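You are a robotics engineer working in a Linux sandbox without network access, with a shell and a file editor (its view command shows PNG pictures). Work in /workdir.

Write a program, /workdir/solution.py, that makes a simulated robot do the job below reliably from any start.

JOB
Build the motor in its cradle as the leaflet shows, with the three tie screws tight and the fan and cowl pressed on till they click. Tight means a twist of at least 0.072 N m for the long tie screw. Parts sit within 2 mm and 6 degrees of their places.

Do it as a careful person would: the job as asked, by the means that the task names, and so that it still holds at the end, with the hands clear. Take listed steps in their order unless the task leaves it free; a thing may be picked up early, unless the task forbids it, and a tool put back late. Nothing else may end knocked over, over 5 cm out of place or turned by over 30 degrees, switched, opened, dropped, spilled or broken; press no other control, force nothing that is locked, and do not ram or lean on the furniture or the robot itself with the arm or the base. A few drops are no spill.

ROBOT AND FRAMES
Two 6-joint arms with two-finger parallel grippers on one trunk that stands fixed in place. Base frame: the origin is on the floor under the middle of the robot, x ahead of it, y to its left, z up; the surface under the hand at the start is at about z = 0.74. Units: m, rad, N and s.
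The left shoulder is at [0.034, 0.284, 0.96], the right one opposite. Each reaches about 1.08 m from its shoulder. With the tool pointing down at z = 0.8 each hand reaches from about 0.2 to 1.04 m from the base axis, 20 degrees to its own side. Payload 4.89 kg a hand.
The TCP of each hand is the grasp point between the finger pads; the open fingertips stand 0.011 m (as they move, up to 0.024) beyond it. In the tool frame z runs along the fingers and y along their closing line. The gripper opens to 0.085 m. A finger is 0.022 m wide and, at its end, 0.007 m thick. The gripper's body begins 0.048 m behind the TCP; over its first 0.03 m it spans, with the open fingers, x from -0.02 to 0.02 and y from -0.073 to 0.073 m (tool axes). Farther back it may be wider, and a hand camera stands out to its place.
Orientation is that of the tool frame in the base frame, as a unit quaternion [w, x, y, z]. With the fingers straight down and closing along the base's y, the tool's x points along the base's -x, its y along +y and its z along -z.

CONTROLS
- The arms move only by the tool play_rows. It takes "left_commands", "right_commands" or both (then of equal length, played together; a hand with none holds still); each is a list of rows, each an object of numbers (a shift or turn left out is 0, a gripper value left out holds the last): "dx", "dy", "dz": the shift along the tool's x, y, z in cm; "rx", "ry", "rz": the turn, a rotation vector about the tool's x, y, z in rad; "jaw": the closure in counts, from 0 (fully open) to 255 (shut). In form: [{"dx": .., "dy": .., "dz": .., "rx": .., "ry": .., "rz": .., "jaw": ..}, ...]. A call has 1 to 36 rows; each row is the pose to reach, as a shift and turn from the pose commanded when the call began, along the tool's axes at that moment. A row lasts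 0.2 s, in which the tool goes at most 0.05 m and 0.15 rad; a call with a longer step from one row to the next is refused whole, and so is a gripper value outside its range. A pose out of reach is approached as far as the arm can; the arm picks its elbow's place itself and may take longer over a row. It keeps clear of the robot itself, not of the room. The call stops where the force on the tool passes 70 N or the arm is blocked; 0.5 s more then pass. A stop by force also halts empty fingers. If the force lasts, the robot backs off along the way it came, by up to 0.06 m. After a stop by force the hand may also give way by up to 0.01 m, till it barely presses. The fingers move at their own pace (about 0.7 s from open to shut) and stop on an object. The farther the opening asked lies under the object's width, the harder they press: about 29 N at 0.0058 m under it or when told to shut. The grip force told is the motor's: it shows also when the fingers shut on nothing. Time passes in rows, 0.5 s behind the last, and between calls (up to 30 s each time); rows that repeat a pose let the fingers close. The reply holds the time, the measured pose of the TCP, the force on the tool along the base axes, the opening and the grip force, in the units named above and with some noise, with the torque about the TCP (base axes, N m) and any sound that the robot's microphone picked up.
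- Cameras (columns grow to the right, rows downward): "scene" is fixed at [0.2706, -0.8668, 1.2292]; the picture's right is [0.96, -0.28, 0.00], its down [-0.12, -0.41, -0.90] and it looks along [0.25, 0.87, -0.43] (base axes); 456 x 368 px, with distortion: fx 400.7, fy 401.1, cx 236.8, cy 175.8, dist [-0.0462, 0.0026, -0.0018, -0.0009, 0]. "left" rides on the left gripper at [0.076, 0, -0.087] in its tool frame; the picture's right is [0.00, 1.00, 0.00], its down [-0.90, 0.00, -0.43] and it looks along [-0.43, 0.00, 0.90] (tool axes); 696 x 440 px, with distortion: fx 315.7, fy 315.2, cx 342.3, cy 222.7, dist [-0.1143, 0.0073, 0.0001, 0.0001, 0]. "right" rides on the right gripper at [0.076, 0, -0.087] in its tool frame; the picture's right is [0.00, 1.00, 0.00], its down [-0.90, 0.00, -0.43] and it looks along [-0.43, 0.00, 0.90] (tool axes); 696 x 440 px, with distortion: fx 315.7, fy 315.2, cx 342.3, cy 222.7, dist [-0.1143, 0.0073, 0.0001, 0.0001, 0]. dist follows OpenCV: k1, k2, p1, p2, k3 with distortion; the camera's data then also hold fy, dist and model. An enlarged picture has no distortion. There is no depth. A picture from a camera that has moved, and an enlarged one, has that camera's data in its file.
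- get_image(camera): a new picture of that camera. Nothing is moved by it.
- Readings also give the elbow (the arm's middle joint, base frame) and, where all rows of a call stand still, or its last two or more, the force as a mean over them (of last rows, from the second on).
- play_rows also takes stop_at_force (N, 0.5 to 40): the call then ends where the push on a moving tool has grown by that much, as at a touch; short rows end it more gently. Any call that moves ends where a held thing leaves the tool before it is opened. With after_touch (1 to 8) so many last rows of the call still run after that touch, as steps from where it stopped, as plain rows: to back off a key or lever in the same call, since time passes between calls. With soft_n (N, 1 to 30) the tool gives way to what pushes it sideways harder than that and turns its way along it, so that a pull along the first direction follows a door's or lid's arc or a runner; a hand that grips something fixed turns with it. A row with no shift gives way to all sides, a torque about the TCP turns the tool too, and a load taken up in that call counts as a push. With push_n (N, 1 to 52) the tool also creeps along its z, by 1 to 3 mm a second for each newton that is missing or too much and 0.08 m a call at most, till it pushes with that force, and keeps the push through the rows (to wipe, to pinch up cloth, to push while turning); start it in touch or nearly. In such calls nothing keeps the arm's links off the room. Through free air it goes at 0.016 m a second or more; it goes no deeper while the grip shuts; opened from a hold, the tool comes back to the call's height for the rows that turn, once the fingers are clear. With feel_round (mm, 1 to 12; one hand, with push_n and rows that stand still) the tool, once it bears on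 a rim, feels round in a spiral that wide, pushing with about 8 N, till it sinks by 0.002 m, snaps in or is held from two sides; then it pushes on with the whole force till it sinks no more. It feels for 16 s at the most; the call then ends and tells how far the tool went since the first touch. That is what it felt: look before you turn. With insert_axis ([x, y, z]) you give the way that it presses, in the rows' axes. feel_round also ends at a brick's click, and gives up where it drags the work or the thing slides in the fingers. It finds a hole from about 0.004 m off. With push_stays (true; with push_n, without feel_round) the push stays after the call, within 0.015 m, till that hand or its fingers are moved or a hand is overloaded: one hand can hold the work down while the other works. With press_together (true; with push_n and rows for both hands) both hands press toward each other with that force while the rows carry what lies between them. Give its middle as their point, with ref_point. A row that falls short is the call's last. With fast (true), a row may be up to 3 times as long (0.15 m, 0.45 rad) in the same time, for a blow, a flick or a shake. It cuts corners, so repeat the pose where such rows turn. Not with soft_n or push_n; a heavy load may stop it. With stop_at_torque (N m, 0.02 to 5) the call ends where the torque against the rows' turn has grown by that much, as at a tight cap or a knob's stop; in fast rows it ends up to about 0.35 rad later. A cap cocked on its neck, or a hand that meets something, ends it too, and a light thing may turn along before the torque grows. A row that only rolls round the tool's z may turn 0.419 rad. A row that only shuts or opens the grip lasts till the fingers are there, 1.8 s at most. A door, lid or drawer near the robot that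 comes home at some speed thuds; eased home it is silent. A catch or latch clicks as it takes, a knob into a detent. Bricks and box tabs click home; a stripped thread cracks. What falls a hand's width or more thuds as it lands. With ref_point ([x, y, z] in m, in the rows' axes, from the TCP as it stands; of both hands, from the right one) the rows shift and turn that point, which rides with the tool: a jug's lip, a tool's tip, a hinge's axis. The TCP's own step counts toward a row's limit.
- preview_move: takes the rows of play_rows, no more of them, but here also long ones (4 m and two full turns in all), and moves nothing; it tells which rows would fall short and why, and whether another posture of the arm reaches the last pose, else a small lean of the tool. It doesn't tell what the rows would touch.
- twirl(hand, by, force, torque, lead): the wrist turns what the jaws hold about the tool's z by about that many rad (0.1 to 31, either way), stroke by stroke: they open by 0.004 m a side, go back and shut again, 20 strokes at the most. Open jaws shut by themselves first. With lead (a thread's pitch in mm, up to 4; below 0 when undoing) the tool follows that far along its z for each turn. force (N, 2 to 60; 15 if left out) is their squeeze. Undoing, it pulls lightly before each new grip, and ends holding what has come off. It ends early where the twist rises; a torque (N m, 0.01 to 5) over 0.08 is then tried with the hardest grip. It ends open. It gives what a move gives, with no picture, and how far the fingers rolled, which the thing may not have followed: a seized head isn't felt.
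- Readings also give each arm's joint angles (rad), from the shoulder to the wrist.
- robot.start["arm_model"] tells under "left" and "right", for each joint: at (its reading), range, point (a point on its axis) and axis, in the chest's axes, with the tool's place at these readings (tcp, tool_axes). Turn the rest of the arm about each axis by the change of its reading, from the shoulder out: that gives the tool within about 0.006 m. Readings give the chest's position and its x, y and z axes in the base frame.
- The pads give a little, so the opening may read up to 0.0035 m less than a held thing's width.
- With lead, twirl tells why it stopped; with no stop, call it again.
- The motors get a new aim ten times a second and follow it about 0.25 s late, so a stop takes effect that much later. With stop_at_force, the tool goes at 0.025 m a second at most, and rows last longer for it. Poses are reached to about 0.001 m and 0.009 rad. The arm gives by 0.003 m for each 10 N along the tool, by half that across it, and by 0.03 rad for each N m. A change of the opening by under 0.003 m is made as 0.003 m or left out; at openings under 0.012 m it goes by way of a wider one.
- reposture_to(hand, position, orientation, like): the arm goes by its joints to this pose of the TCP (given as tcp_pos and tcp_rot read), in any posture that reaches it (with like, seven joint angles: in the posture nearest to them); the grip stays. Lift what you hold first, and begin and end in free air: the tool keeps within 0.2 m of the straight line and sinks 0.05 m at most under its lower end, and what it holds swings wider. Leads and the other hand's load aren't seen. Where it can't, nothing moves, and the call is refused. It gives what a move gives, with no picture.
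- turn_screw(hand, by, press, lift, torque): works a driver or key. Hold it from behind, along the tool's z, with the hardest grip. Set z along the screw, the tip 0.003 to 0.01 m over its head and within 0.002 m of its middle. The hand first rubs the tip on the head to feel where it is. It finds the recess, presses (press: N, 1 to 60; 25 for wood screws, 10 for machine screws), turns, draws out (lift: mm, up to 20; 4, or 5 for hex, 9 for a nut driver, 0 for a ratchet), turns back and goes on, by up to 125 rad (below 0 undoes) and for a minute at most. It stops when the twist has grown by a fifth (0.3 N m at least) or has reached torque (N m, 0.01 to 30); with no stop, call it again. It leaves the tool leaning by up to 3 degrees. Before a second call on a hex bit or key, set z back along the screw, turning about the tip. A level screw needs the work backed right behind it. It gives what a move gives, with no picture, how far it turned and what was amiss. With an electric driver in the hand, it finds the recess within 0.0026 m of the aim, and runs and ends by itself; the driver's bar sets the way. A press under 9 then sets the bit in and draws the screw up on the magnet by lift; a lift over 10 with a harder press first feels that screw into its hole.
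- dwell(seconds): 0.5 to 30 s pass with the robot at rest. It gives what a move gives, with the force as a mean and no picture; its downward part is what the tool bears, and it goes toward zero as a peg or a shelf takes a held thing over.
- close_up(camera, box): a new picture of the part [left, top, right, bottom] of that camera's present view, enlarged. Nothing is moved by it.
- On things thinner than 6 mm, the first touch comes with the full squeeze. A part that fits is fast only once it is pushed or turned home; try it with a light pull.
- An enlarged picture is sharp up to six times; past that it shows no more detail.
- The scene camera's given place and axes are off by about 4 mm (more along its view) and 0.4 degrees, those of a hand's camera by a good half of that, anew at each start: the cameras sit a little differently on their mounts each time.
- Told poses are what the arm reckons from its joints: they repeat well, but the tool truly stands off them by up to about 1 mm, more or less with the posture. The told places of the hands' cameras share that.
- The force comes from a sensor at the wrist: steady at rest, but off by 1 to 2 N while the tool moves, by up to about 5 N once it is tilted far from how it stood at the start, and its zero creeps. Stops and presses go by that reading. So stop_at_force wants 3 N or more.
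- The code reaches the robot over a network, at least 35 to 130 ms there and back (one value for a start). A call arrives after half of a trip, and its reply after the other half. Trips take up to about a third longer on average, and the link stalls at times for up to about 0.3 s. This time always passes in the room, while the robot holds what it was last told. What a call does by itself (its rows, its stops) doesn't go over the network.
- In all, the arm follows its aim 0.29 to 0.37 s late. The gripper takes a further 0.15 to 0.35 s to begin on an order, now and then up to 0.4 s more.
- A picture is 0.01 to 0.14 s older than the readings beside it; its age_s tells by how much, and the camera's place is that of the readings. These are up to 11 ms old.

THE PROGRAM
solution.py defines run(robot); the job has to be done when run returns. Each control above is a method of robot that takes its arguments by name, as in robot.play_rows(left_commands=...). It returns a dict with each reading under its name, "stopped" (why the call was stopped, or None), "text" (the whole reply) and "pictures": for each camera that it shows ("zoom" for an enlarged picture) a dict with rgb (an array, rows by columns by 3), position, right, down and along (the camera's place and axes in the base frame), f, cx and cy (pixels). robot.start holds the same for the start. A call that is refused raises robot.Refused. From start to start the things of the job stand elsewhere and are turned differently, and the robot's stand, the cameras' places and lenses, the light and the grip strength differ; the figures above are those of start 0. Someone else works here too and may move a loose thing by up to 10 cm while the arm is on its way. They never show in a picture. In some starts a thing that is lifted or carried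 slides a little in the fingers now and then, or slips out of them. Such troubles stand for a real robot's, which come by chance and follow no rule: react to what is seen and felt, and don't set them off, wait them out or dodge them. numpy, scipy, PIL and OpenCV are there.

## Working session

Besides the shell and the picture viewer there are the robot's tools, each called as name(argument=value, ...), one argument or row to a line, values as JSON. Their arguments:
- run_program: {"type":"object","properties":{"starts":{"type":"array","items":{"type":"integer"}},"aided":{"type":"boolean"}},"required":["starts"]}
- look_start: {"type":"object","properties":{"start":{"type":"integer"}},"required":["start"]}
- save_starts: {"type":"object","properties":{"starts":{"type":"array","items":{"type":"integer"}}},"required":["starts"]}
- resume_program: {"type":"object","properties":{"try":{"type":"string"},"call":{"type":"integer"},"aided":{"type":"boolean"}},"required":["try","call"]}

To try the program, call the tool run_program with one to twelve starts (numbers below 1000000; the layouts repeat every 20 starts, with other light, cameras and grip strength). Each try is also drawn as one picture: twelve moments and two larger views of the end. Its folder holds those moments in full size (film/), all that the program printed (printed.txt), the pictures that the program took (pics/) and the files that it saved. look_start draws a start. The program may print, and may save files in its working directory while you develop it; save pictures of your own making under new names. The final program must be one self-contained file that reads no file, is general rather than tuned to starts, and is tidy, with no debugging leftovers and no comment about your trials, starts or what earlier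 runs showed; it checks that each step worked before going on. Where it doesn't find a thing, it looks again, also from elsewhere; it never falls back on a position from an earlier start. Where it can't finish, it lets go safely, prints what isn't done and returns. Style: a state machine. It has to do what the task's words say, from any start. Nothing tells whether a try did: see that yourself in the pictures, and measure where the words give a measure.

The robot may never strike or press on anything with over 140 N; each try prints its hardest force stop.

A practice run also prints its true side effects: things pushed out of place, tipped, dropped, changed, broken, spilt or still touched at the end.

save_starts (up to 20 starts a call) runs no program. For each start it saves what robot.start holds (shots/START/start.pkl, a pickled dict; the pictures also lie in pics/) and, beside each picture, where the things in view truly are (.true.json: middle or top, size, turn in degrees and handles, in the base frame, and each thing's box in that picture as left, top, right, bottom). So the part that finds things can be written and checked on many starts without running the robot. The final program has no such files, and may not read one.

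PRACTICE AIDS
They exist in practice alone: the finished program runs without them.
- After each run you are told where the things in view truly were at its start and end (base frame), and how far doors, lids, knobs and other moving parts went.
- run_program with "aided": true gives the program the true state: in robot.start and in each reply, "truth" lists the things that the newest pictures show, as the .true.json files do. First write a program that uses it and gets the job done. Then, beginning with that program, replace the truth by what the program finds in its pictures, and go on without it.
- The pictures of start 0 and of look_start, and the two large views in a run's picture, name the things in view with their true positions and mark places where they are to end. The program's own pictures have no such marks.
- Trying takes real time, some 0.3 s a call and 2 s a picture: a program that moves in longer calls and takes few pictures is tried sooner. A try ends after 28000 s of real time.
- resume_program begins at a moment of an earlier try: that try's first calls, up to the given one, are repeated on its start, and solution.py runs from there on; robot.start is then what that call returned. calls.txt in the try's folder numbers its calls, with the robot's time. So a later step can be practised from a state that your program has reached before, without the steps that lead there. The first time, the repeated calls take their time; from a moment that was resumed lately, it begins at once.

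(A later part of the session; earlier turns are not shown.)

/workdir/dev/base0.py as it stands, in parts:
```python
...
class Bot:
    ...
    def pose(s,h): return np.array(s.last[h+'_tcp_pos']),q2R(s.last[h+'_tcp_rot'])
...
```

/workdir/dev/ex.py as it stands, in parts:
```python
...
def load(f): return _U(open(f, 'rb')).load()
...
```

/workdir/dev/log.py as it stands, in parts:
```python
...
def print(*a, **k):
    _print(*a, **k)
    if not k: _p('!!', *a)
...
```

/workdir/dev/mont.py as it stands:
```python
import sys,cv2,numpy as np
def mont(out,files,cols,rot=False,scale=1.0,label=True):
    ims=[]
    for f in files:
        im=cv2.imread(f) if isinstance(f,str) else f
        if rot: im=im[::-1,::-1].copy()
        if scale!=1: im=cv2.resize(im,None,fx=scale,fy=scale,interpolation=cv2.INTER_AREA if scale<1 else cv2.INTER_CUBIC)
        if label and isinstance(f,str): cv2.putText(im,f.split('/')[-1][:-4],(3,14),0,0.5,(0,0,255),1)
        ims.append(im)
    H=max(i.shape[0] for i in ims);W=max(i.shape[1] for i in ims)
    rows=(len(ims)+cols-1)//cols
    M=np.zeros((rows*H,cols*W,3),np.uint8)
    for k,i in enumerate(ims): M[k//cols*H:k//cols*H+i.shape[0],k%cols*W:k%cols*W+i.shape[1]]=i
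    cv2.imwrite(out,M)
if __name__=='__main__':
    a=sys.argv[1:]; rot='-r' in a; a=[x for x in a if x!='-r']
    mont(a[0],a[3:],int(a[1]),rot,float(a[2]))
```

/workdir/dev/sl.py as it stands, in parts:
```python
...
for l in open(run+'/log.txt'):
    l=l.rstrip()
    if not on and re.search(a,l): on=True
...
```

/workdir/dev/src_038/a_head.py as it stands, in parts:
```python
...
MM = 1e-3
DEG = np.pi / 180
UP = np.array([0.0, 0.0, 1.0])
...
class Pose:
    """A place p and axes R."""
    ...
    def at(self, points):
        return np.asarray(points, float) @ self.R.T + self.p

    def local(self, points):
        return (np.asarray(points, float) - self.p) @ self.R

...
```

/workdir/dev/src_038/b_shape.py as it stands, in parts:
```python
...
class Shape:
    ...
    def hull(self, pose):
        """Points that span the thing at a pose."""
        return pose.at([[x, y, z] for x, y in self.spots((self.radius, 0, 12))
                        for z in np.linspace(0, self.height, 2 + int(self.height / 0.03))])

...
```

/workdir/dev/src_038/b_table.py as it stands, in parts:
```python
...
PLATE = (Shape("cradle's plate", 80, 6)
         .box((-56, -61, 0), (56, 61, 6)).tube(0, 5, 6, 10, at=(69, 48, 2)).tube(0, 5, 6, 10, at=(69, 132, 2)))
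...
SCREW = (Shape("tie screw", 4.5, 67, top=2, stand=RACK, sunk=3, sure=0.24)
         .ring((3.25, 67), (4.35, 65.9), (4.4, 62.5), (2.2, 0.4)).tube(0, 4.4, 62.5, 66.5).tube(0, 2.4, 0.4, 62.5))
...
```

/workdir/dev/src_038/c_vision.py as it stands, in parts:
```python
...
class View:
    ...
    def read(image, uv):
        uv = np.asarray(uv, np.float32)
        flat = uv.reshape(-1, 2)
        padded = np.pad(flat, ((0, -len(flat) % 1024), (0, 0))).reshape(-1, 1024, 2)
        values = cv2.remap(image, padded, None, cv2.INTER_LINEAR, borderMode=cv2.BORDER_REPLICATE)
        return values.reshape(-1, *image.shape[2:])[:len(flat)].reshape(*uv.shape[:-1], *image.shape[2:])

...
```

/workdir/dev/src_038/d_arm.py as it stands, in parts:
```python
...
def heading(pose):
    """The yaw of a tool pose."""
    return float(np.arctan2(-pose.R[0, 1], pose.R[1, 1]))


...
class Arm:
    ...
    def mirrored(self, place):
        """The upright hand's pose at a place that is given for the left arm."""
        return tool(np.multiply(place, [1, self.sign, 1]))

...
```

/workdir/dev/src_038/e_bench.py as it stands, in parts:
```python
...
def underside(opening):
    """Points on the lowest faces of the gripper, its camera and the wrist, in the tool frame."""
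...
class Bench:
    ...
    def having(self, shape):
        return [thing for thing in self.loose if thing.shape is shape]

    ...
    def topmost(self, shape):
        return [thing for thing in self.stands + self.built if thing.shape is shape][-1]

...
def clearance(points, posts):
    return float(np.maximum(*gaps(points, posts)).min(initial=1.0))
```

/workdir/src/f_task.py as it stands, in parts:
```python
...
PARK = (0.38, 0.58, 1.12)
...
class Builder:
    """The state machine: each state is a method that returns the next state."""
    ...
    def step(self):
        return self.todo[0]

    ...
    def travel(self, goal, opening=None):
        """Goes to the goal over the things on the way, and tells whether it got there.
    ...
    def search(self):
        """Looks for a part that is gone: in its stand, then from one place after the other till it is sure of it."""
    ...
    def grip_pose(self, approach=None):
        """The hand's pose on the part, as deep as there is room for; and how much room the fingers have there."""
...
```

```bash
cd /workdir; ls runs/039_start1/s*.pkl | tr '\n' ' ' | sed 's#runs/039_start1/##g'; echo; sed -n 612,640p runs/039_start1/log.txt | cut -c1-220; cat dev/ex.py; cat dev/mock.py
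```

```text
s039_choose.pkl s051_carry.pkl s062_choose.pkl s074_carry.pkl s091_choose.pkl s103_carry.pkl s112_choose.pkl s124_carry.pkl s136_choose.pkl s157_choose.pkl s169_carry.pkl s184_choose.pkl s198_carry.pkl s209_choose.pkl s221_carry.pkl s223_search.pkl s239_choose.pkl s252_search.pkl s262_choose.pkl s274_present.pkl s294_carry.pkl s309_choose.pkl s323_carry.pkl s325_search.pkl s341_choose.pkl s354_present.pkl s373_carry.pkl s381_carry.pkl s394_choose.pkl s406_carry.pkl s408_search.pkl s424_choose.pkl s438_search.pkl s448_choose.pkl s465_search.pkl s499_choose.pkl s513_search.pkl s545_choose.pkl s558_search.pkl s590_search.pkl s624_choose.pkl s636_carry.pkl s650_choose.pkl s662_carry.pkl s677_choose.pkl s696_choose.pkl s708_carry.pkl s724_choose.pkl 
  #439 t814 r play_rows n5  -> (449.9 -54.5 112.9) h54.1 lean(7.0 9.7) F[0.6, 0.0, -0.9] M[0.0, 0.03, 0.04] w16.1 g0 
  #440 t818 r play_rows n12  -> (473.8 25.4 210.1) h0.1 lean(-0.1 -0.0) F[0.2, -0.3, -0.5] M[0.01, 0.02, 0.02] w84.5 g0 
   change m067 [286]
  preview every row is in reach
  #444 t820 r play_rows n6  -> (474.2 -48.0 183.0) h0.2 lean(-0.1 -0.0) F[0.9, -0.4, -0.3] M[0.04, 0.14, 0.01] w84.5 g0 
  preview every row is in reach
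  #447 t824 r play_rows n12  -> (449.1 -107.4 155.1) h70.0 lean(-0.1 -0.1) F[0.6, -0.5, -0.1] M[0.03, 0.1, 0.0] w84.5 g0 
   exam m068 0.43 at (471.3 -46.2 7.9) tilt 79 truth off [-1  0  0] t80 y-42
== choose tie screw  (call 448, t 824)
  preview right hand would fall short: row 4, 5 (row 4: joint 6 at its end (1 is at the shoulder); short by 0.003 m and 0.576 rad; another posture of the arm reaches the last pose)
  preview right hand would fall short: row 4, 5 (row 4: joint 6 at its end (1 is at the shoulder); short by 0.002 m and 0.367 rad; another posture of the arm reaches the last pose)
  preview right hand would fall short: row 4, 5 (row 4: joint 6 at its end (1 is at the shoulder); short by 0.001 m and 0.349 rad; another posture of the arm reaches the last pose)
  #452 t832 r play_rows n19  -> (379.7 -579.6 380.6) h-0.1 lean(-0.2 -0.1) F[0.1, -0.6, -0.6] M[0.07, 0.03, 0.01] w84.5 g0 
  preview every row is in reach
== sight tie screw  (call 453, t 832)
  #454 t834 l play_rows n4  -> (379.1 580.1 379.8) h0.1 lean(0.0 -0.1) F[0.6, -0.7, 0.6] M[0.09, 0.1, -0.02] w84.5 g0 
  #455 t839 r play_rows n22  -> (473.6 25.6 210.5) h-0.1 lean(-0.2 -0.2) F[0.3, -0.7, 0.0] M[0.06, 0.02, 0.02] w84.5 g0 
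   fit m069 end shield score 0.68 at (454.6 25.4 87.0) yaw -1.0 tilt (-0.1 -0.3) moved [-0.03 -0.21  0.13] dyaw -0.2 measure
  #457 t844 r play_rows n22  -> (380.0 -580.1 379.8) h-0.1 lean(-0.1 -0.1) F[0.6, 0.0, -0.4] M[-0.02, 0.09, 0.03] w84.5 g0 
== locate tie screw  (call 457, t 844)
     truth bearing (456 24 109) yaw -77.0 tilt 2
     truth rotor (455 24 80) yaw -88.0 tilt 2
     truth shield (462 24 105) yaw -90.0 tilt 0
  #458 t850 l play_rows n24  -> (437.9 37.0 150.5) h-102.7 lean(4.3 19.0) F[-1.1, 4.7, 5.2] M[-0.16, 0.04, 0.06] w19.1 g0 stops so far: 1, the hardest at 70 N | stopped in row 21 (left hand): the force on the tool passed
     truth bearing (455 25 109) yaw -77.0 tilt 0
     truth rotor (455 25 80) yaw -88.0 tilt 0
  #459 t852 l play_rows n10  -> (462.4 -59.3 53.8) h-123.2 lean(12.3 18.6) F[-0.3, 0.1, 1.7] M[-0.1, 0.0, -0.04] w19.1 g0 stops so far: 1, the hardest at 70 N
   astray left 0 y-123 l-23 at (471.3 -46.2 7.9) tilt 79 truth off [-1  0  0] t80 y-42
== grip tie screw  (call 459, t 852)
"""loads the pickles that log.py saves for examine"""
import sys, pickle as _pk, glob
sys.path.insert(0, '/workdir/dev')
for _f in sorted(glob.glob('/workdir/src/[a-z]_*.py')): exec(compile(open(_f).read(), _f, 'exec'))
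def _vset(s, d):
    pic = dict(d['pic']); pic['rgb'] = cv2.imdecode(pic['rgb'], 1); s.__init__(pic, None, d['tint']); s.rgb = pic['rgb']; s.camera = d['camera']; s.opening = d['opening']; s.tool = d['tool']; s.blockers = [(fingers(s.opening), Pose(*s.tool))]
View.__setstate__ = _vset
class _U(_pk.Unpickler):
    def persistent_load(s, i): return {'shape': globals().get, 'class': globals().get, 'step': STEPS.__getitem__, 'grasp': [g for s in STEPS for g in (s.top, *s.sides)].__getitem__, 'robot': lambda _: None}[i[0]](i[1])
def load(f): return _U(open(f, 'rb')).load()
def overlay(v, shape, pose, blockers=()):
    im = v.rgb[:, :, ::-1].copy()
    for u, w in Outline(v, shape, pose, blockers, spacing=6).uv: cv2.circle(im, (int(round(u)), int(round(w))), 1, (0, 0, 255), -1)
    return cv2.resize(im, (696, 440))
def truth_of(r):
    th = r['truth']; th = th['things'] if isinstance(th, dict) else th
    return [t for t in th if t['name'].split()[-1] == r['shape'].name.split()[-1]]
np.set_printoptions(precision=3, suppress=True, linewidth=200)
"""kinematic mock: tests the planner (no vision) on random fallen poses"""
import sys,pickle,json,glob,traceback,collections
sys.path.insert(0,'/workdir/dev')
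for _f in sorted(glob.glob('/workdir/src/[a-z]_*.py')): exec(compile(open(_f).read(),_f,'exec'))
import ik as _ik
np.set_printoptions(precision=2,suppress=True,linewidth=200)
NAMES={'flange':FLANGE,'bearing':BEARING,'stator':STATOR,'rotor':ROTOR,'shield':SHIELD,'seal':SEAL,'screw':SCREW,'fan':FAN,'cowl':COWL,'screwdriver':DRIVER}
class Done(Exception): pass
class Mock:
    class Refused(Exception): pass
    def __init__(s,n):
        s.start=pickle.load(open('/workdir/shots/%d/start.pkl'%n,'rb')); s.w={'left':.085,'right':.085}; s.g={'left':0,'right':0}; s.log=[]; s.worst=(1,''); s.rows=0
        s.ik={k:_ik.IK(s.start,k) for k in s.w}; s.q={k:s.ik[k].q0.copy() for k in s.w}; s.lim=(9,'')
    def reply(s,stopped=None):
        r={'stopped':stopped,'text':'heard: a click'}
        for k,p in s.p.items():
            x,y,z,w=Rotation.from_matrix(p.R).as_quat(); r.update({k+'_tcp_pos':p.p,k+'_tcp_rot':[w,x,y,z],k+'_gripper_width':s.w[k],k+'_finger_force':s.g[k]})
        return r
    def poses(s,k):
        side='left' if 'left_commands' in k else 'right'
        return side,[(s.p[side]*Pose(np.array([r['dx'],r['dy'],r['dz']])/100,turn([r['rx'],r['ry'],r['rz']])),r.get('jaw')) for r in k[side+'_commands']]
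    def preview_move(s,**k):
        side,P=s.poses(k)
        bad=any(norm(p.p[:2])<0.26 or norm(p.p-[0.034,0.284*(1 if side=='left' else -1),0.96])>0.85 for p,_ in P)
        q=s.q[side]; p0=s.p[side]; rg=s.ik[side].rng
        for p,_ in P:
            d=p0.inverse()*p
            for t in np.linspace(0,1,6)[1:]: q,e=s.ik[side].solve(q,p0*Pose(d.p*t,turn(turn_vector(d.R)*t)))
            p0=p; bad|=bool(e>1e-3 or np.minimum(q-rg[:,0],rg[:,1]-q)[rg[:,1]-rg[:,0]>.1].min()<0)
        return {'text':'would fall short' if bad else 'ok'}
    def dwell(s,**k): return s.reply()
    def play_rows(s,**k):
        side,P=s.poses(k); b=s.b; arm=b.arms[side]; stop=None
        if not 1<=len(P)<=36: raise s.Refused('rows')
        for p,j in P:
            d=s.p[side].inverse()*p
            if norm(d.p)>0.05 or norm(turn_vector(d.R))>0.15: raise s.Refused('long row %s %.3f %.3f'%(s.state,norm(d.p),norm(turn_vector(d.R))))
            if 'stop_at_force' in k and s.state!='grip':
                if b.hold:
                    h=p*b.hold; floor=b.place().p[2] if s.state=='insert' else .74+(b.thing.shape.sunk if b.grasp is b.step.top else 0)
                    if b.thing.shape.hull(h)[:,2].min()<floor-.0005: stop='force'; break
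                elif s.state=='press' and p.p[2]-fingertip_reach(s.w[side])<b.place().p[2]+b.thing.shape.height: stop='force'; break
            s.p[side]=p; s.rows+=1
            if s.state=='insert' and 'stop_at_force' in k and b.step.shape is SEAL: s.w[side]=.0212
            q,e=s.ik[side].solve(s.q[side],p); s.q[side]=q; rg=s.ik[side].rng; m=np.minimum(q-rg[:,0],rg[:,1]-q)[rg[:,1]-rg[:,0]>.1].min() if e<1e-3 else -9
            if m<s.lim[0]: s.lim=(round(m,2),s.state)
            if j is not None:
                w=float(np.interp(j,[0,60,100,140,170,200,225,255],[85.2,65.3,52.4,38.4,28.4,18.4,10.4,0]))*MM
                s.w[side],s.g[side]=(b.grasp.width,20) if s.state=='grip' and w<b.grasp.width else (w,0)
            if s.state not in('insert','press','check','dismiss'):
                posts=b.bench.posts(b.thing); pts=p.at(underside(s.w[side]))
                c=min(clearance(pts,posts),pts[:,2].min()-.74)
                if c<s.worst[0] and s.state!='grip': s.worst=(c,s.state)
                if b.hold and arm is b.arm and s.state not in ('grip',) and 'stop_at_force' not in k and norm(p.p[:2]-s.from_[:2])>.004:
                    c=clearance(b.thing.shape.hull(p*b.hold),posts)
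                    if c<s.worst[0]: s.worst=(c,s.state+'-part')
                if b.giver:
                    o=s.p['left' if side=='right' else 'right']; A=o.at(underside(s.w['left' if side=='right' else 'right'])[::2]); c=np.linalg.norm(pts[::2,None]-A,axis=-1).min()
                    s.hands=min(getattr(s,'hands',1),c)
        return s.reply(stop)
class V:
    blockers=[]
def case(n,k,pose,verbose=False):
    m=Mock(n); b=m.b=Builder(m); m.p={s:a.pose for s,a in b.arms.items()}; m.state='init'; m.from_=np.zeros(3)
    t=json.load(open('/workdir/shots/%d/pics/000_scene.true.json'%n)); t=t['things'] if isinstance(t,dict) else t
    for x in t:
        sh=NAMES.get(x['name'].split()[-1])
        if sh: b.bench.loose.append(Thing(sh,Pose([*(x['handles'][0] if sh is DRIVER else x['centre'])[:2],.74+sh.sunk],yawed(wrap((x['yaw']+90)*DEG,sh.period) if sh.period else 0))))
    assert [s.name for s in b.bench.missing()]==['cradle'],b.bench.missing()
    cr=Thing(CRADLE,Pose([.455,.025,.74])); b.bench.built.append(cr); b.bench.stands.append(Thing(PLATE,cr.pose))
    for i in range(k+(pose is not None)):
        b.thing=b.bench.having(b.step.shape)[0]; b.bench.take(b.thing)
        if i<k:
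            if b.step.shape is DRIVER: b.bench.loose.append(b.thing); b.screws_due=[]
            else: b.thing.pose=b.place(); b.bench.built.append(b.thing)
            b.todo.pop(0)
    for a in b.arms.values(): a.aim=a.pose=m.p[a.side]=a.mirrored(PARK); a.look=lambda *a:V(); a.overview=lambda:V(); m.q[a.side]=m.ik[a.side].path([a.aim])[0]
    b.measure=lambda *a,**k:True; b.check_hold=lambda:True; b.look=lambda *a:V()
    globals().update(match=lambda v,s,g,*a,**k:Fit(g,.5),confirmed=lambda a,b,s,g,bl:Fit(g,.5),print=lambda *a:m.log.append('!'+str(a[0])[:70]))
    def search():
        p=b.held() if b.hold else b.thing.pose; b.hold=None; b.bench.forget(b.thing); b.arm.move(b.arm.aim.raised(.06)); b.dismiss_giver(); return b.adopt(p)
    def tighten(): b.screws_due=[]; return b.aim_driver
    b.search,b.tighten=search,tighten
    if pose is not None:
        pose=pose(b)
        if pose is None: return None
    state=b.choose if pose is None else b.adopt(pose); n0=len(b.todo); end='ok'
    try:
        while state and (len(b.todo)==n0):
            m.state=state.__name__; m.from_=b.arm.aim.p.copy()
            if m.state in('grip',): m.log.append('grip:%s%s y%d l%d'%(b.arm.side[0],'T' if b.grasp is b.step.top else b.step.sides.index(b.grasp),heading(b.grip_pose()[0])/DEG,b.approach[1]/DEG))
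            elif m.state in('set_down','present','search','take_back'): m.log.append(m.state)
            state=state()
    except (Trouble,Mock.Refused) as e:
        end='TROUBLE '+str(e)
        m.state='give_up'; b.give_up(e)
    except Exception: end=traceback.format_exc()
    return dict(end=end,log=[l for l in m.log if not l.startswith('!Stopped')],worst=m.worst,lim=m.lim,rows=m.rows,hands=getattr(m,'hands',None),pose=pose)
def fallen(seed):
    def f(b):
        r=np.random.default_rng(seed); sh=b.step.shape
        for _ in range(300):
            tilt=90 if sh.slender or (b.step.sides and r.random()<(0.6 if sh is STATOR else 0.15)) else 0
            R=yawed(r.uniform(-3.14,3.14))@turn([0,tilt*DEG,0]); a=r.uniform(0,6.28); d=r.uniform(.05,.2)
            c=np.array([.455+d*np.cos(a),.025+d*np.sin(a),0]); c[2]=.74+sh.resting(R)
            p=Pose(c-R@sh.middle,R); pts=np.vstack([p.at([[x*rr,y*rr,z] for x,y in Shape.spots((1,0,8))]) for _,_,_,rr,z0,z1 in sh.tubes[:5] for z in np.linspace(z0,z1,4)])
            if clearance(pts,b.bench.posts())>0 and pts[:,0].min()>.27: return p
    return f
if __name__=='__main__':
    import builtins; P=builtins.print
    from multiprocessing import Pool
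    def job(a):
        n,k,seed=a
        try: return a,case(n,k,None if seed is None else fallen(seed))
        except AssertionError as e: return a,None
    if sys.argv[1]=='nominal': J=[(n,k,None) for n in range(20) for k in range(len(STEPS))]
    else: J=[(s%20,int(k),s*20+int(k)) for k in sys.argv[2:] for s in range(int(sys.argv[1]))]
    for a,r in Pool(2).imap(job,J):
        if r and (sys.argv[1]!='nominal' or r['end']!='ok' or len(r['log'])>1 or r['worst'][0]<.004 or r['lim'][0]<.1):
            P(a,STEPS[a[1]].shape.name[-6:],'' if r['pose'] is None else '(%d %d) t%d'%(*r['pose'].at(STEPS[a[1]].shape.middle)[:2]*1000,r['pose'].tilt/DEG),r['end'],' '.join(r['log'])[:200],'| c%.1f %s'%(r['worst'][0]*1000,r['worst'][1]),'j%s %s'%r['lim'],r['rows'],'' if r['hands'] is None else 'hands %.1f'%(r['hands']*1000))
```

```bash
cd /workdir; cat > dev/t23.py <<'EOF'
exec(open('/workdir/dev/ex.py').read())
d=load('/workdir/runs/039_start1/s448_choose.pkl')
b=Builder.__new__(Builder); b.__dict__=d
b.thing=b.bench.having(SCREW)[0]; b.picker=b.arm=b.arms['left']; b.grasp=b.step.sides[0]; b.approach=(-123*DEG,-23*DEG)
arm=b.arm; arm.aim=arm.pose=arm.mirrored(PARK); arm.opening=.0845
thing,grasp=b.thing,b.grasp
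top = thing.shape.hull(thing.pose)[:, 2].max() - thing.pose.at(grasp.point)[2] + 10 * MM
far = max(top + 20 * MM, arm.table + 85 * MM - thing.pose.at(grasp.point)[2])
goal=b.grip_pose()[0] * Pose(-UP * far)
print(goal.p, b.grip_pose()[1])
def play(poses,jaw=None,**k):
    posts=b.bench.posts()
    for i,p in enumerate(poses): print(i+1,(p.p-[0,0,.74])*1000, round(heading(p)/DEG), [round(clearance(p.at(underside(w)),posts)*1000,1) for w in (.0845,.019)])
    return True
arm.play=play
b.travel(goal,grasp.opening)
EOF
OMP_NUM_THREADS=1 python3 dev/t23.py
```

```text
[ 0.451 -0.076  0.842] -0.006377695722358183
1 [380. 580. 380.] 0 [269.1, 269.0]
2 [383.367 548.773 366.772] -6 [260.9, 263.6]
3 [386.733 517.547 353.544] -12 [251.3, 258.4]
4 [390.1   486.32  340.316] -18 [242.7, 248.7]
5 [393.467 455.093 327.087] -23 [233.1, 233.1]
6 [396.833 423.866 313.859] -29 [218.5, 218.5]
7 [400.2   392.64  300.631] -35 [209.8, 209.8]
8 [403.566 361.413 287.403] -41 [203.4, 203.4]
9 [406.933 330.186 274.175] -47 [199.2, 199.2]
10 [410.3   298.959 260.947] -53 [181.2, 181.2]
11 [413.666 267.733 247.718] -59 [159.7, 162.1]
12 [417.033 236.506 234.49 ] -64 [137.4, 140.0]
13 [420.4   205.279 221.262] -70 [123.5, 114.7]
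14 [423.766 174.052 208.034] -76 [102.7, 97.0]
15 [427.133 142.826 194.806] -82 [78.8, 72.9]
16 [430.5   111.599 181.578] -88 [53.6, 42.6]
17 [433.866  80.372 168.35 ] -94 [32.3, 20.5]
18 [437.233  49.146 155.121] -100 [17.5, 5.0]
19 [440.599  17.919 141.893] -105 [11.5, -6.4]
20 [443.966 -13.308 128.665] -111 [14.1, -4.9]
21 [447.333 -44.535 115.437] -117 [13.7, 5.8]
22 [450.699 -75.761 102.209] -123 [28.8, 7.7]
23 [450.699 -75.761 102.209] -123 [28.8, 7.7]
24 [450.699 -75.761 102.209] -123 [28.8, 7.7]
```

```bash
cd /workdir; cat >> dev/t23.py <<'EOF'
h=b.grip_pose()[0]; print('hand',(h.p-[0,0,.74])*1000, 'table',arm.table)
print('screw foot',(thing.pose.p-[0,0,.74])*1000,'head',(thing.pose.at(UP*.067)-[0,0,.74])*1000)
for x in (-11,0,11): print(x,(h.at([x*MM,0,.024])-[0,0,.74])*1000, thing.pose.local(h.at([x*MM,0,.024]))*1000)
print(b.bench.topmost(PLATE).pose.p, b.bench.topmost(PLATE).pose.yaw/DEG)
EOF
OMP_NUM_THREADS=1 python3 dev/t23.py | tail -6; sed -n 600,611p runs/039_start1/log.txt | cut -c1-200;  sed -n 641,650p runs/039_start1/log.txt | cut -c1-200
```

```text
hand [467.324 -50.162  30.3  ] table 0.7399653747423368
screw foot [447.811 -69.318   1.545] head [494.701 -23.174  14.232]
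-11 [466.916 -50.79    3.91 ] [ 2.717 -0.194 26.58 ]
0 [472.431 -42.298   8.208] [ 0.369  1.99  37.102]
11 [477.946 -33.806  12.506] [-1.979  4.175 47.624]
[0.454 0.025 0.74 ] 0.05670779077255843
   astray right 3 y54 l12 at (461.9 -37.6 8.0) tilt 95 truth off [  7   4 -16] t47 y35
== grip tie screw  (call 432, t 805)
  #433 t806 r play_rows n2  -> (449.4 -53.9 52.8) h54.2 lean(6.9 9.7) F[0.1, 0.3, -0.2] M[-0.08, 0.0, 0.06] w15.6 g0 
  #434 t808 r play_rows n7 {'stop_at_force': 6} -> (452.1 -51.2 30.7) h54.2 lean(6.9 9.8) F[0.5, 0.0, 0.3] M[0.0, 0.03, 0.06] w15.6 g0 stopped in row 7 (right hand): the force on the tool changed by a
  #435 t809 r play_rows n2  -> (452.3 -50.0 31.9) h54.2 lean(6.9 9.7) F[0.2, 0.0, -1.0] M[-0.02, 0.0, 0.05] w15.6 g0 
     truth screw (458 -42 22) yaw 63.0 tilt 52
  #436 t810 r play_rows n1  -> (452.5 -50.2 31.9) h54.1 lean(7.0 9.7) F[0.7, -0.9, -0.5] M[0.0, 0.02, 0.03] w3.5 g37 
     truth screw (472 -46 8) yaw -42.0 tilt 80
  #437 t812 r play_rows n1  -> (452.4 -50.2 31.9) h54.1 lean(7.0 9.7) F[0.6, -0.2, -0.4] M[0.01, 0.05, 0.06] w16.1 g0 
  #438 t813 r play_rows n2  -> (449.9 -54.5 52.1) h54.1 lean(7.0 9.7) F[-0.1, -0.4, -0.8] M[0.03, -0.04, 0.02] w16.1 g0 
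!! the tie screw didn't come between the fingers; trying again
== search tie screw  (call 438, t 813)
  #460 t853 l play_rows n2  -> (462.4 -59.3 54.0) h-123.2 lean(12.3 18.6) F[0.1, -0.2, 1.7] M[-0.06, 0.04, -0.01] w19.1 g0 stops so far: 1, the hardest at 70 N
  #461 t856 l play_rows n8 {'stop_at_force': 6} -> (466.7 -51.6 30.8) h-123.6 lean(12.3 18.6) F[0.2, -0.5, 3.9] M[-0.09, 0.1, -0.01] w19.1 g0 stops so far: 1, the hardest at 70 N | stopped in row 8 (l
  #462 t857 l play_rows n2  -> (467.6 -50.7 31.9) h-123.7 lean(12.4 18.6) F[0.0, 0.1, 1.7] M[-0.11, 0.03, -0.03] w19.1 g0 stops so far: 1, the hardest at 70 N
     truth screw (473 -47 7) yaw -43.0 tilt 80
  #463 t858 l play_rows n1  -> (467.8 -51.5 33.8) h-123.6 lean(12.4 18.5) F[-0.7, -0.9, 6.3] M[-0.11, 0.03, -0.02] w0.0 g31 stops so far: 1, the hardest at 70 N
     truth screw (474 -47 7) yaw -36.0 tilt 80
  #464 t860 l play_rows n1  -> (467.7 -51.5 34.1) h-123.6 lean(12.3 18.6) F[-0.2, 0.0, 1.2] M[-0.06, -0.03, -0.03] w18.7 g0 stops so far: 1, the hardest at 70 N
  #465 t861 l play_rows n2  -> (462.5 -58.4 53.7) h-123.6 lean(12.3 18.6) F[-0.4, 0.9, 1.4] M[-0.17, -0.03, -0.08] w18.7 g0 stops so far: 1, the hardest at 70 N
!! the tie screw didn't come between the fingers; trying again
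== search tie screw  (call 465, t 861)
```

View /workdir/runs/039_start1/m068_examine_screw.jpg

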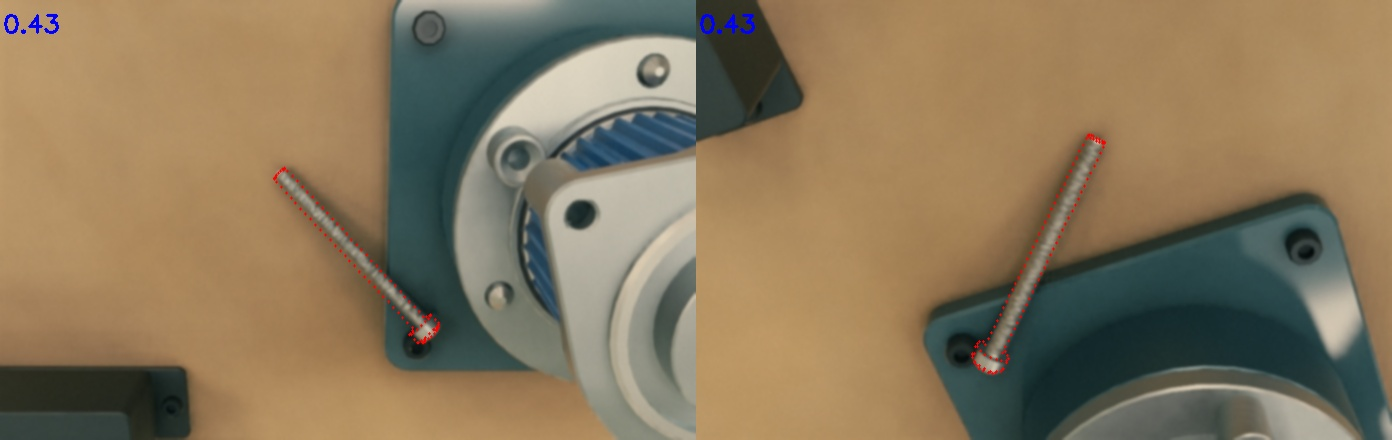

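```bash
cd /workdir; sed -i 's/^    l=l.rstrip()$/    l=re.sub(r"stops so far: \\d+, the hardest at \\d+ N( \\| )?","",l).rstrip()/' dev/sl.py; python3 dev/sl.py 039_start3 "choose end" | cut -c1-2500; echo; python3 dev/sl.py 039_start9 "choose end" | cut -c1-2500
```

```text
[choose end shield 201] [sight 203] m037 rotor .56 [locate 206] m038 shield .78 d(1.4 0.3 -0.4) m039 shield .75 [grip 210] [carry 214] #215 (414.9 -48.4 185.4) w25.2 the held thing left the tool;  T:shield (375 -141 27) y113 t173 !! the end shield has slipped out of the fingers; trying again [search 215] change m040 [1915, 178, 33] change m041 [26615, 1808] exam m042 0.16 at (367.9 -147.5 21.3) tilt 15 truth off [-4 -1  3] t180 y122 change m043 [911] exam m044 0.20 at (368.3 -153.1 21.9) tilt 44 truth off [-4 -7  4] t180 y122
[choose end shield 243] [sight 245] m045 rotor .53 [locate 247] astray right top y0 l12 at (368.3 -153.1 21.9) tilt 44 truth off [-4 -7  4] t180 y122 [grip 249] !! the end shield didn't come between the fingers; trying again [search 254] change m046 [1425, 198, 91] exam m047 0.27 at (456.2 21.2 45.7) tilt 37 truth off [ 84 145  28] t180 y123
[choose end shield 266] [give_up 266] !! Stopped: the end shield lies where no hand can take it. Not done: end shield, tie screw, tie screw, tie screw, seal, fan, cowl !! calls 268 t 506.4 todo ['end shield', 'tie screw', 'tie screw', 'tie screw', 'seal', 'fan', 'cowl']


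[choose end shield 215] [sight 217] m040 rotor .51 [locate 220] m041 shield .76 d(1.4 0.7 -0.4) m042 shield .76 [grip 224] [carry 228] !! INJECT end shield 0.7 !! the end shield has slipped out of the fingers; trying again [search 230] change m043 [2524, 117, 33] exam m044 0.10 at (455.4 -84.1 56.6) tilt 104 truth off [-10  28  39] t180 y-170 change m045 [1482, 395] exam m046 0.16 at (461.4 -119.5 20.7) tilt 20 truth off [-4 -8  3] t180 y-170 change m047 [666] exam m048 0.17 at (461.1 -119.7 25.0) tilt 52 truth off [-4 -8  7] t180 y-170 change m049 [677] exam m050 0.20 at (459.6 -108.6 37.6) tilt 69 truth off [-5  3 20] t180 y-170
[choose end shield 270] [give_up 270] !! Stopped: the end shield lies where no hand can take it. Not done: end shield, tie screw, tie screw, tie screw, screwdriver, seal, fan, cowl !! calls 272 t 528.4 todo ['end shield', 'tie screw', 'tie screw', 'tie screw', 'screwdriver', 'seal', 'fan', 'cowl']
```

```bash
cd /workdir; for r in runs/0*; do [ -f $r/log.txt ] || continue; python3 - "$r" <<'EOF'
import sys,re
L=open(sys.argv[1]+'/log.txt').read().split('\n'); out=[]; st=''; n=0
for i,l in enumerate(L):
    if l.startswith('=='): st=l[3:].split('  (')[0]
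    if l.startswith('== grip'): n+=1
    if 'left the tool' in l and not any('INJECT' in x for x in L[max(0,i-8):i+1]): out.append(st+' '+re.search(r'-> (\(.*?\))',l)[1])
if n: print(sys.argv[1][5:],n,out,end=' | ' if not out else '\n')
EOF
done
```

```text
011_start1 5 [] | 014_start0 2 [] | 017_start0 5 [] | 018_start0 3 [] | 020_start0 1 [] | 021_start0 2 [] | 023_start0 1 [] | 024_start0 1 [] | 025_start0 2 [] | 027_start0 1 [] | 028_start0 2 [] | 029_start0 1 [] | 030_start0 4 ['grip seal (424.0 -266.4 26.3)']
031_start0 1 [] | 032_start0 6 ['insert end shield (457.1 25.5 149.2)']
032_start1 12 [] | 032_start10 9 [] | 032_start2 6 ['carry bearing (456.4 163.5 107.6)', 'carry stator (528.4 168.1 147.7)']
032_start3 8 [] | 032_start7 6 [] | 035_start0 4 ['carry rotor (470.3 138.3 232.8)']
035_start10 14 [] | 035_start1001 15 ['grip seal (364.6 -192.4 38.4)']
035_start1002 14 [] | 035_start1003 15 [] | 035_start1004 15 ['grip seal (290.3 -246.2 27.2)']
035_start1005 13 [] | 035_start1006 14 [] | 036_start1001 10 [] | 036_start1002 14 ['grip tie screw (403.7 104.1 29.2)', 'grip tie screw (405.3 102.4 36.7)']
036_start1003 8 [] | 036_start1004 1 [] | 036_start1005 1 [] | 036_start1006 8 [] | 036_start2 13 [] | 036_start4 9 [] | 036_start5 12 ['carry flange (386.8 128.5 74.0)']
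037_start23 16 [] | 037_start26 14 [] | 037_start28 14 ['check fan (454.7 24.7 212.9)']
037_start29 15 [] | 037_start31 14 [] | 037_start32 16 ['grip seal (414.9 -246.1 27.3)', 'carry seal (433.7 -121.9 50.2)']
037_start33 7 [] | 037_start34 5 ['carry stator (500.0 87.3 122.4)', 'carry rotor (492.7 256.4 179.2)']
038_start33 11 [] | 038_start34 15 [] | 038_start35 14 [] | 038_start36 15 [] | 038_start37 16 [] | 038_start38 13 [] | 038_start39 13 [] | 038_start40 10 [] | 039_start1 23 ['grip tie screw (516.4 -51.4 30.2)']
039_start11 5 [] | 039_start12 16 ['check fan (455.2 24.6 212.6)']
039_start3 9 ['carry end shield (414.9 -48.4 185.4)']
039_start6 12 [] | 039_start7 34 ['grip seal (296.1 -248.0 38.1)', 'check fan (456.1 24.2 213.0)']
039_start8 6 [] | 039_start9 9 ['carry flange (378.8 121.9 67.8)', 'carry bearing (422.8 259.5 46.2)']
```

```bash
cd /workdir; python3 dev/sl.py 039_start6 "choose tie" | cut -c1-1500; echo; python3 dev/sl.py 039_start7 "choose screwdriver" "choose seal"| cut -c1-900 | head -8; echo;  python3 dev/sl.py 039_start12 "choose tie" | cut -c1-900
```

```text
[choose tie screw 206] [sight 207] m040 shield .72 [locate 210] m041 screw .37 m042 screw .36 [grip 214] [carry 218] !! INJECT tie screw 0.6 !! the tie screw has slipped out of the fingers; trying again [search 220] m043 screw .08 d(-2.6 0.4 -0.2) change m044 [113] exam m045 0.66 at (523.9 -12.1 3.9) tilt 87 truth off [0 0 1] t88 y-16
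[choose tie screw 236] [sight 237] m046 shield .69 [locate 241] astray right 4 y-4 l-20 at (523.9 -12.1 3.9) tilt 87 truth off [0 0 1] t88 y-16 [grip 243] #245 (521.4 -11.6 18.1) w76.0 STOP !! the tie screw didn't come between the fingers; trying again [search 249] change m047 [142] exam m048 0.67 at (522.3 -16.4 3.4) tilt 88 truth off [0 0 0] t88 y-19
[choose tie screw 259] [sight 260] m049 shield .68 [locate 264] astray right 4 y-7 l-20 at (522.3 -16.4 3.4) tilt 88 truth off [0 0 0] t88 y-19 [grip 266] #268 (519.4 -15.7 17.8) w76.0 STOP !! the tie screw didn't come between the fingers; trying again [search 272] change m050 [123] exam m051 0.66 at (521.1 -18.3 3.4) tilt 88 truth off [0 0 0] t88 y-21 change m052 [] change m053 [] change m054 [] change m055 [] change m056 [] change m057 [] change m058 [] change m059 [] change m060 []
[choose tie screw 304] [sight 305] m061 shield .69 [locate 309] astray right 4 y-9 l-20 at (521.1 -18.3 3.4) tilt 88 truth off [0 0 0] t88 y-21 [grip 311] !! the tie screw didn't come between the fingers; trying again [search 317] change m062 [129] exam m063 0.65 at (519.5 -19.8 3.2) tilt 88 truth off [0 0 0] t88 y-23 change m064 [] change m065 [] change m066 [] change m067 [] change m068 [] change m069 [] change m070 [] change m071 [] change m072 []
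[choose tie screw 349] [sight 350] m073 shield .69 [locate 354] astray right 4 y157 l12 at (519.5 -19.8 3.2) tilt 88 truth off [0 0 0] t88 y-23 [grip 356] #358 (515.8 -17.7 15.9) w76.0 STOP [set_down 361] [give_up 427] !! Stopped: there is no place to put the tie screw down. Not done: tie screw, tie screw, tie screw, seal, fan, cowl !! The hand stays where it is: there is no place to put the tie screw down. !! calls 493 t 670.7 todo ['tie screw', 'tie screw', 'tie screw', 'seal', 'fan', 'cowl']


[choose screwdriver 406] [sight 407] m060 shield .74 [locate 410] m061 screwdriver .67 d(-0.5 1.9 -0.1) m062 screwdriver .60 [grip 414]
[aim_driver 418] !! INJECT screwdriver 0.4 !! the screwdriver has slipped out of the fingers; trying again [search 420] m063 screwdriver .13 d(-0.3 -1.9 -0.0) change m064 [1473, 144, 112] exam m065 0.67 at (520.4 -98.2 11.4) tilt 86 truth off [ 0 -3 -5] t32 y-174
[choose screwdriver 436] [sight 441] m066 shield .72 [locate 445] astray left 0 y-160 l-12 at (520.4 -98.2 11.4) tilt 86 truth off [ 0 -3 -5] t32 y-174 [grip 447] #449 (533.7 -97.8 60.3) w39.6 STOP !! the screwdriver is in the fingers' way; trying again [search 450] change m067 [790, 216] exam m068 0.74 at (522.1 -96.8 12.2) tilt 87 truth off [ 2 -2 -4] t32 y-174
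[choose screwdriver 461] [sight 467] m069 shield .73 [locate 471] astray left 0 y-160 l-12 at (522.1 -96.8 12.2) tilt 87 truth off [ 2 -2 -4] t32 y-174 [grip 473] #475 (535.3 -95.9 60.4) w40.0 STOP !! the screwdriver is in the fingers' way; trying again [search 476] change m070 [779, 224] exam m071 0.74 at (522.5 -97.0 12.5) tilt 87 truth off [ 3 -2 -4] t32 y-174
[choose screwdriver 487] [sight 493] m072 shield .73 [locate 497] astray left 0 y-160 l-12 at (522.5 -97.0 12.5) tilt 87 truth off [ 3 -2 -4] t32 y-174 [grip 499] #501 (539.2 -94.3 48.4) w40.4 STOP !! the screwdriver is in the fingers' way; trying again [search 502] change m073 [770, 234] exam m074 0.73 at (523.2 -96.8 12.3) tilt 87 truth off [ 3 -2 -4] t32 y-174
[choose screwdriver 513] [sight 519] m075 shield .74 [locate 523] astray left 0 y-160 l-12 at (523.2 -96.8 12.3) tilt 87 truth off [ 3 -2 -4] t32 y-174 [grip 525] #527 (536.4 -95.9 60.3) w39.6 STOP !! the screwdriver is in the fingers' way; trying again [search 528] change m076 [779, 232] exam m077 0.73 at (522.8 -96.8 12.4) tilt 87 truth off [ 3 -2 -4] t32 y-174
[choose screwdriver 539] [sight 545] m078 shield .72 [locate 549] astray left 0 y-160 l-12 at (522.8 -96.8 12.4) tilt 87 truth off [ 3 -2 -4] t32 y-174 [grip 551] #553 (536.7 -96.3 60.0) w40.0 STOP !! the screwdriver is in the fingers' way; trying again [search 554] change m079 [777, 233] exam m080 0.73 at (522.1 -96.7 12.4) tilt 87 truth off [ 2 -2 -4] t32 y-174


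[choose tie screw 214] [sight 215] m043 shield .70 [locate 218] m044 screw .39 m045 screw .39 [grip 222] [carry 226] !! INJECT tie screw 0.45 !! the tie screw has slipped out of the fingers; trying again [search 228] m046 screw .12 d(-1.9 -0.2 -0.1) change m047 [238] exam m048 0.72 at (530.3 -77.3 3.1) tilt 88 truth off [ 0 -1  0] t88 y49
[choose tie screw 244] [sight 245] m049 shield .67 [locate 249] astray right 0 y140 l0 at (530.3 -77.3 3.1) tilt 88 truth off [ 0 -1  0] t88 y49 [grip 251] #253 (526.7 -73.7 24.0) w18.9 STOP [present 256] [offer 258] m050 screw .41 d(-0.2 -0.9 -1.7) [locate 266] astray left top y22 l0 at (342.4 -130.7 254.2) tilt 0 truth off [-1  0  1] t0 y-173 [grip 268] [carry 277] [insert 278] [press 285] #289 (494.1 24.0 145.6) w0.0 STOP [check 290]
[choose tie screw 292] [sight 294] m051 shield .70 [locate 297] m052 screw .40 m053 screw .35 [grip 301] [carry 305] [insert 306] [press 313] #318 (436.1 57.8 145.1) w0.0 STOP [check 319]
[choose tie screw 321] [sight 322] m054 shield .72 [locate 325] m055 screw .34 m056 screw .40 d(1.8 0.1 0.1) [grip 329] [carry 333] !! INJECT tie screw 0.8 #334 (442.0 -19.1 209.0) w24.3 heard: thud T:screw (385 -28 3) y-155 t88 !! the tie screw has slipped out of the fingers; trying again [search 335] m057 screw .09 d(-7.0 1.4 -0.5) change m058 [549] exam m059 0.72 at (384.5 -27.8 4.7) tilt 87 truth off [-1  0  2] t88 y-155
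[choose tie screw 351] [sight 352] m060 shield .68 [locate 356] astray right 3 y136 l-30 at (384.5 -27.8 4.7) tilt 87 truth off [-1  0  2] t88 y-155 [grip 358] #360 (370.7 -8.5 26.5) w15.7 STOP !! the tie screw didn't come between the fingers; trying again [search 364] change m061 [544, 183, 153] exam m062 0.65 at (388.6 -24.8 0.7) tilt 88 truth off [ 1  0 -2] t88 y-144
[choose tie screw 374] [give_up 374] !! Stopped: the tie screw lies where no hand can take it. Not done: tie screw, seal, fan, cowl !! SKIP tie screw
[choose seal 376] [sight 377] m063 rotor .65 [locate 380] m064 seal .72 m065 seal .57 [grip 384] [carry 388] !! INJECT seal 0.7 #389 (449.8 -12.5 186.9) w35.5 heard: thud T:seal (425 -293 10) y-24 t85 !! the seal has slipped out of the fingers; trying again [search 390] change m066 [281, 20] exam m067 0.51 at (482.1 -299.3 9.8) tilt 90 truth off [0 0 0] t90 y-5
[choose seal 402] [give_up 402] !! Stopped: the seal lies where no hand can take it. Not done: seal, fan, cowl !! SKIP seal
[choose fan 404] [sight 405] m068 rotor .62 [locate 408] m069 fan .79 m070 fan .66 [grip 412] [carry 416] m071 fan .51 m072 fan .51 [insert 418] #420 (455.2 25.1 159.2) w42.9 STOP T:fan (455 25 142) y-90 t0 [press 422] #426 (456.5 25.5 170.7) w9.6 heard: snap T:fan (456 26 140) y-90 t1 [check 427] #428 (455.2 24.6 212.6) w12.5 the held thing left the tool;  m073 fan .68
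[choose cowl 430] [sight 431] m074 shield .72 [locate 434] m075 cowl .58 m076 cowl .53 [grip 438] [carry 442] m077 cowl .47 m078 cowl .47 [insert 444] #448 (456.1 25.5 147.2) w57.9 STOP [press 450] #454 (456.2 24.5 176.6) w0.0 heard: snap [check 455] m079 cowl .41
[choose  458] [finish 458] !! The motor is built. !! calls 459 t 870.7 todo []
```

```bash
cd /workdir; python3 dev/mont.py v/a.png 1 1 runs/039_start3/m042_examine_shield.jpg runs/039_start9/m046_examine_shield.jpg
```

```text
(no output)
```

View /workdir/v/a.png

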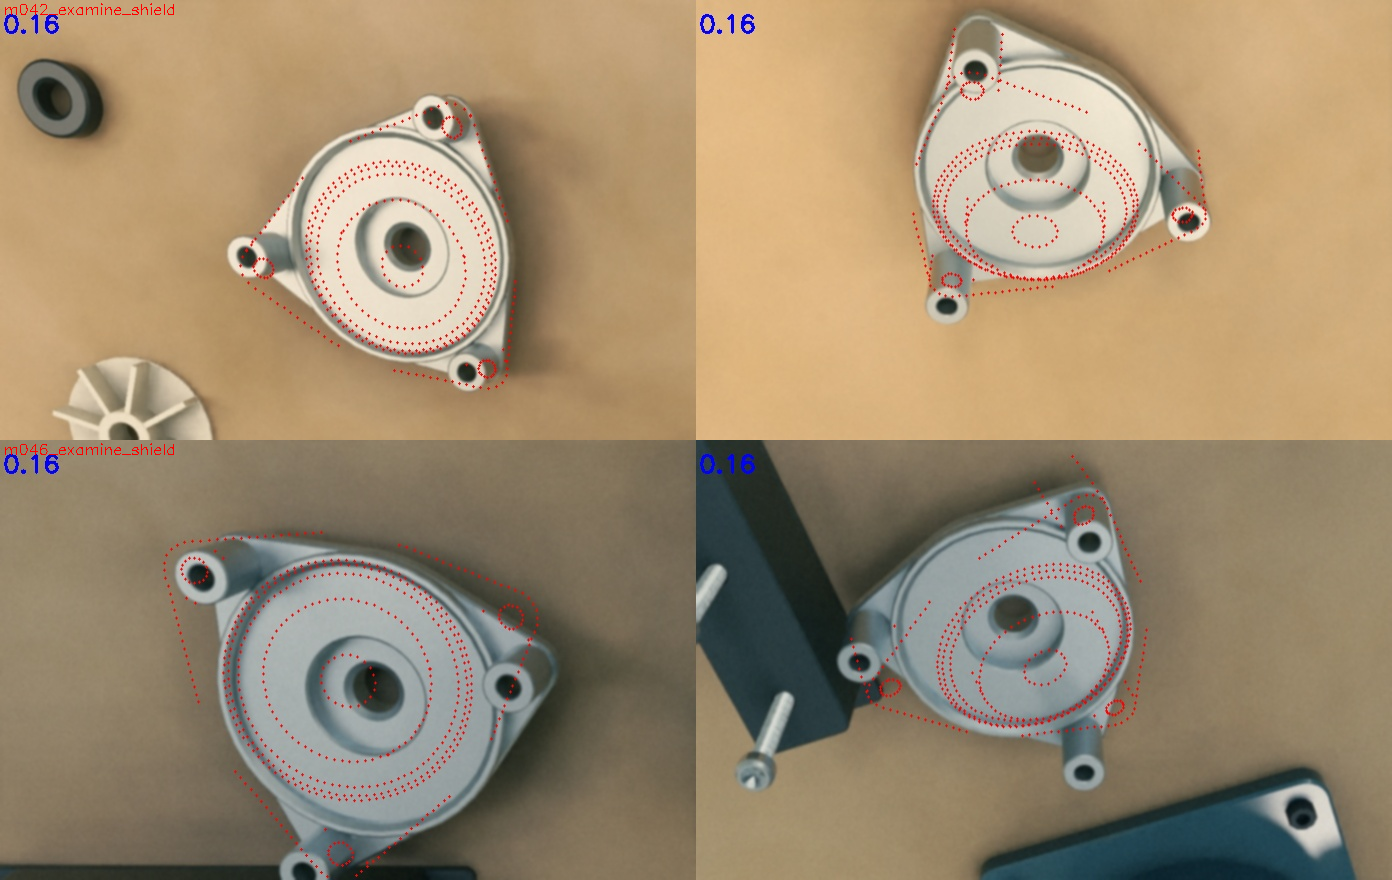

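```bash
cd /workdir; python3 dev/mont.py v/a.png 1 1 runs/039_start7/m068_examine_screwdriver.jpg runs/039_start6/m048_examine_screw.jpg runs/039_start12/m067_examine_seal.jpg; cat > dev/t24.py <<'EOF'
exec(open('/workdir/dev/ex.py').read())
d=load('/workdir/runs/039_start7/s461_choose.pkl')
for t in d['bench'].stands+d['bench'].loose: print(t.shape.name,(t.pose.p-[0,0,.74])*1000,t.pose.R[:,2])
EOF
python3 dev/t24.py; grep -n "#47[2-6] " runs/039_start7/log.txt | cut -c1-200
```

```text
cradle's plate [455.737  24.348   0.394] [0. 0. 1.]
rotor stand [495.493 314.537   0.621] [0. 0. 1.]
screw rack [ 524.845 -128.305    0.481] [0. 0. 1.]
screw rack [ 524.933 -203.995    0.532] [0. 0. 1.]
screw rack [ 524.977 -166.258    0.511] [0. 0. 1.]
screwdriver holder [ 515.778 -299.906    0.225] [0. 0. 1.]
screwdriver [ 420.312 -111.374    5.917] [0.988 0.141 0.061]
cowl [ 353.451 -348.223    0.441] [ 0. -0.  1.]
fan [ 361.976 -117.717    0.394] [-0.001 -0.     1.   ]
seal [ 296.482 -248.776    0.394] [ 0.    -0.002  1.   ]
663:  #472 t898 l play_rows n26  -> (526.7 -98.7 97.6) h-159.9 lean(11.1 4.3) F[0.1, 0.1, 0.4] M[-0.03, 0.04, -0.03] w40.0 g0 
664:  #473 t899 l play_rows n4  -> (534.2 -95.2 62.7) h-159.8 lean(11.3 4.3) F[0.2, -0.8, 1.0] M[0.1, 0.04, 0.01] w40.0 g0 
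667:  #474 t900 l play_rows n2  -> (534.2 -95.3 62.9) h-159.8 lean(11.3 4.3) F[0.1, -0.6, 0.9] M[0.07, 0.03, 0.0] w40.0 g0 
668:  #475 t902 l play_rows n10 {'stop_at_force': 6} -> (535.3 -95.9 60.4) h-160.0 lean(11.4 4.1) F[0.9, -1.8, 1.7] M[0.12, 0.05, 0.03] w40.0 g0 stopped in row 3 (left hand): the force on the tool cha
669:  #476 t903 l play_rows n2  -> (533.8 -95.5 62.8) h-159.8 lean(11.3 4.2) F[1.1, -1.1, 0.0] M[0.15, 0.15, 0.01] w40.0 g0 
```

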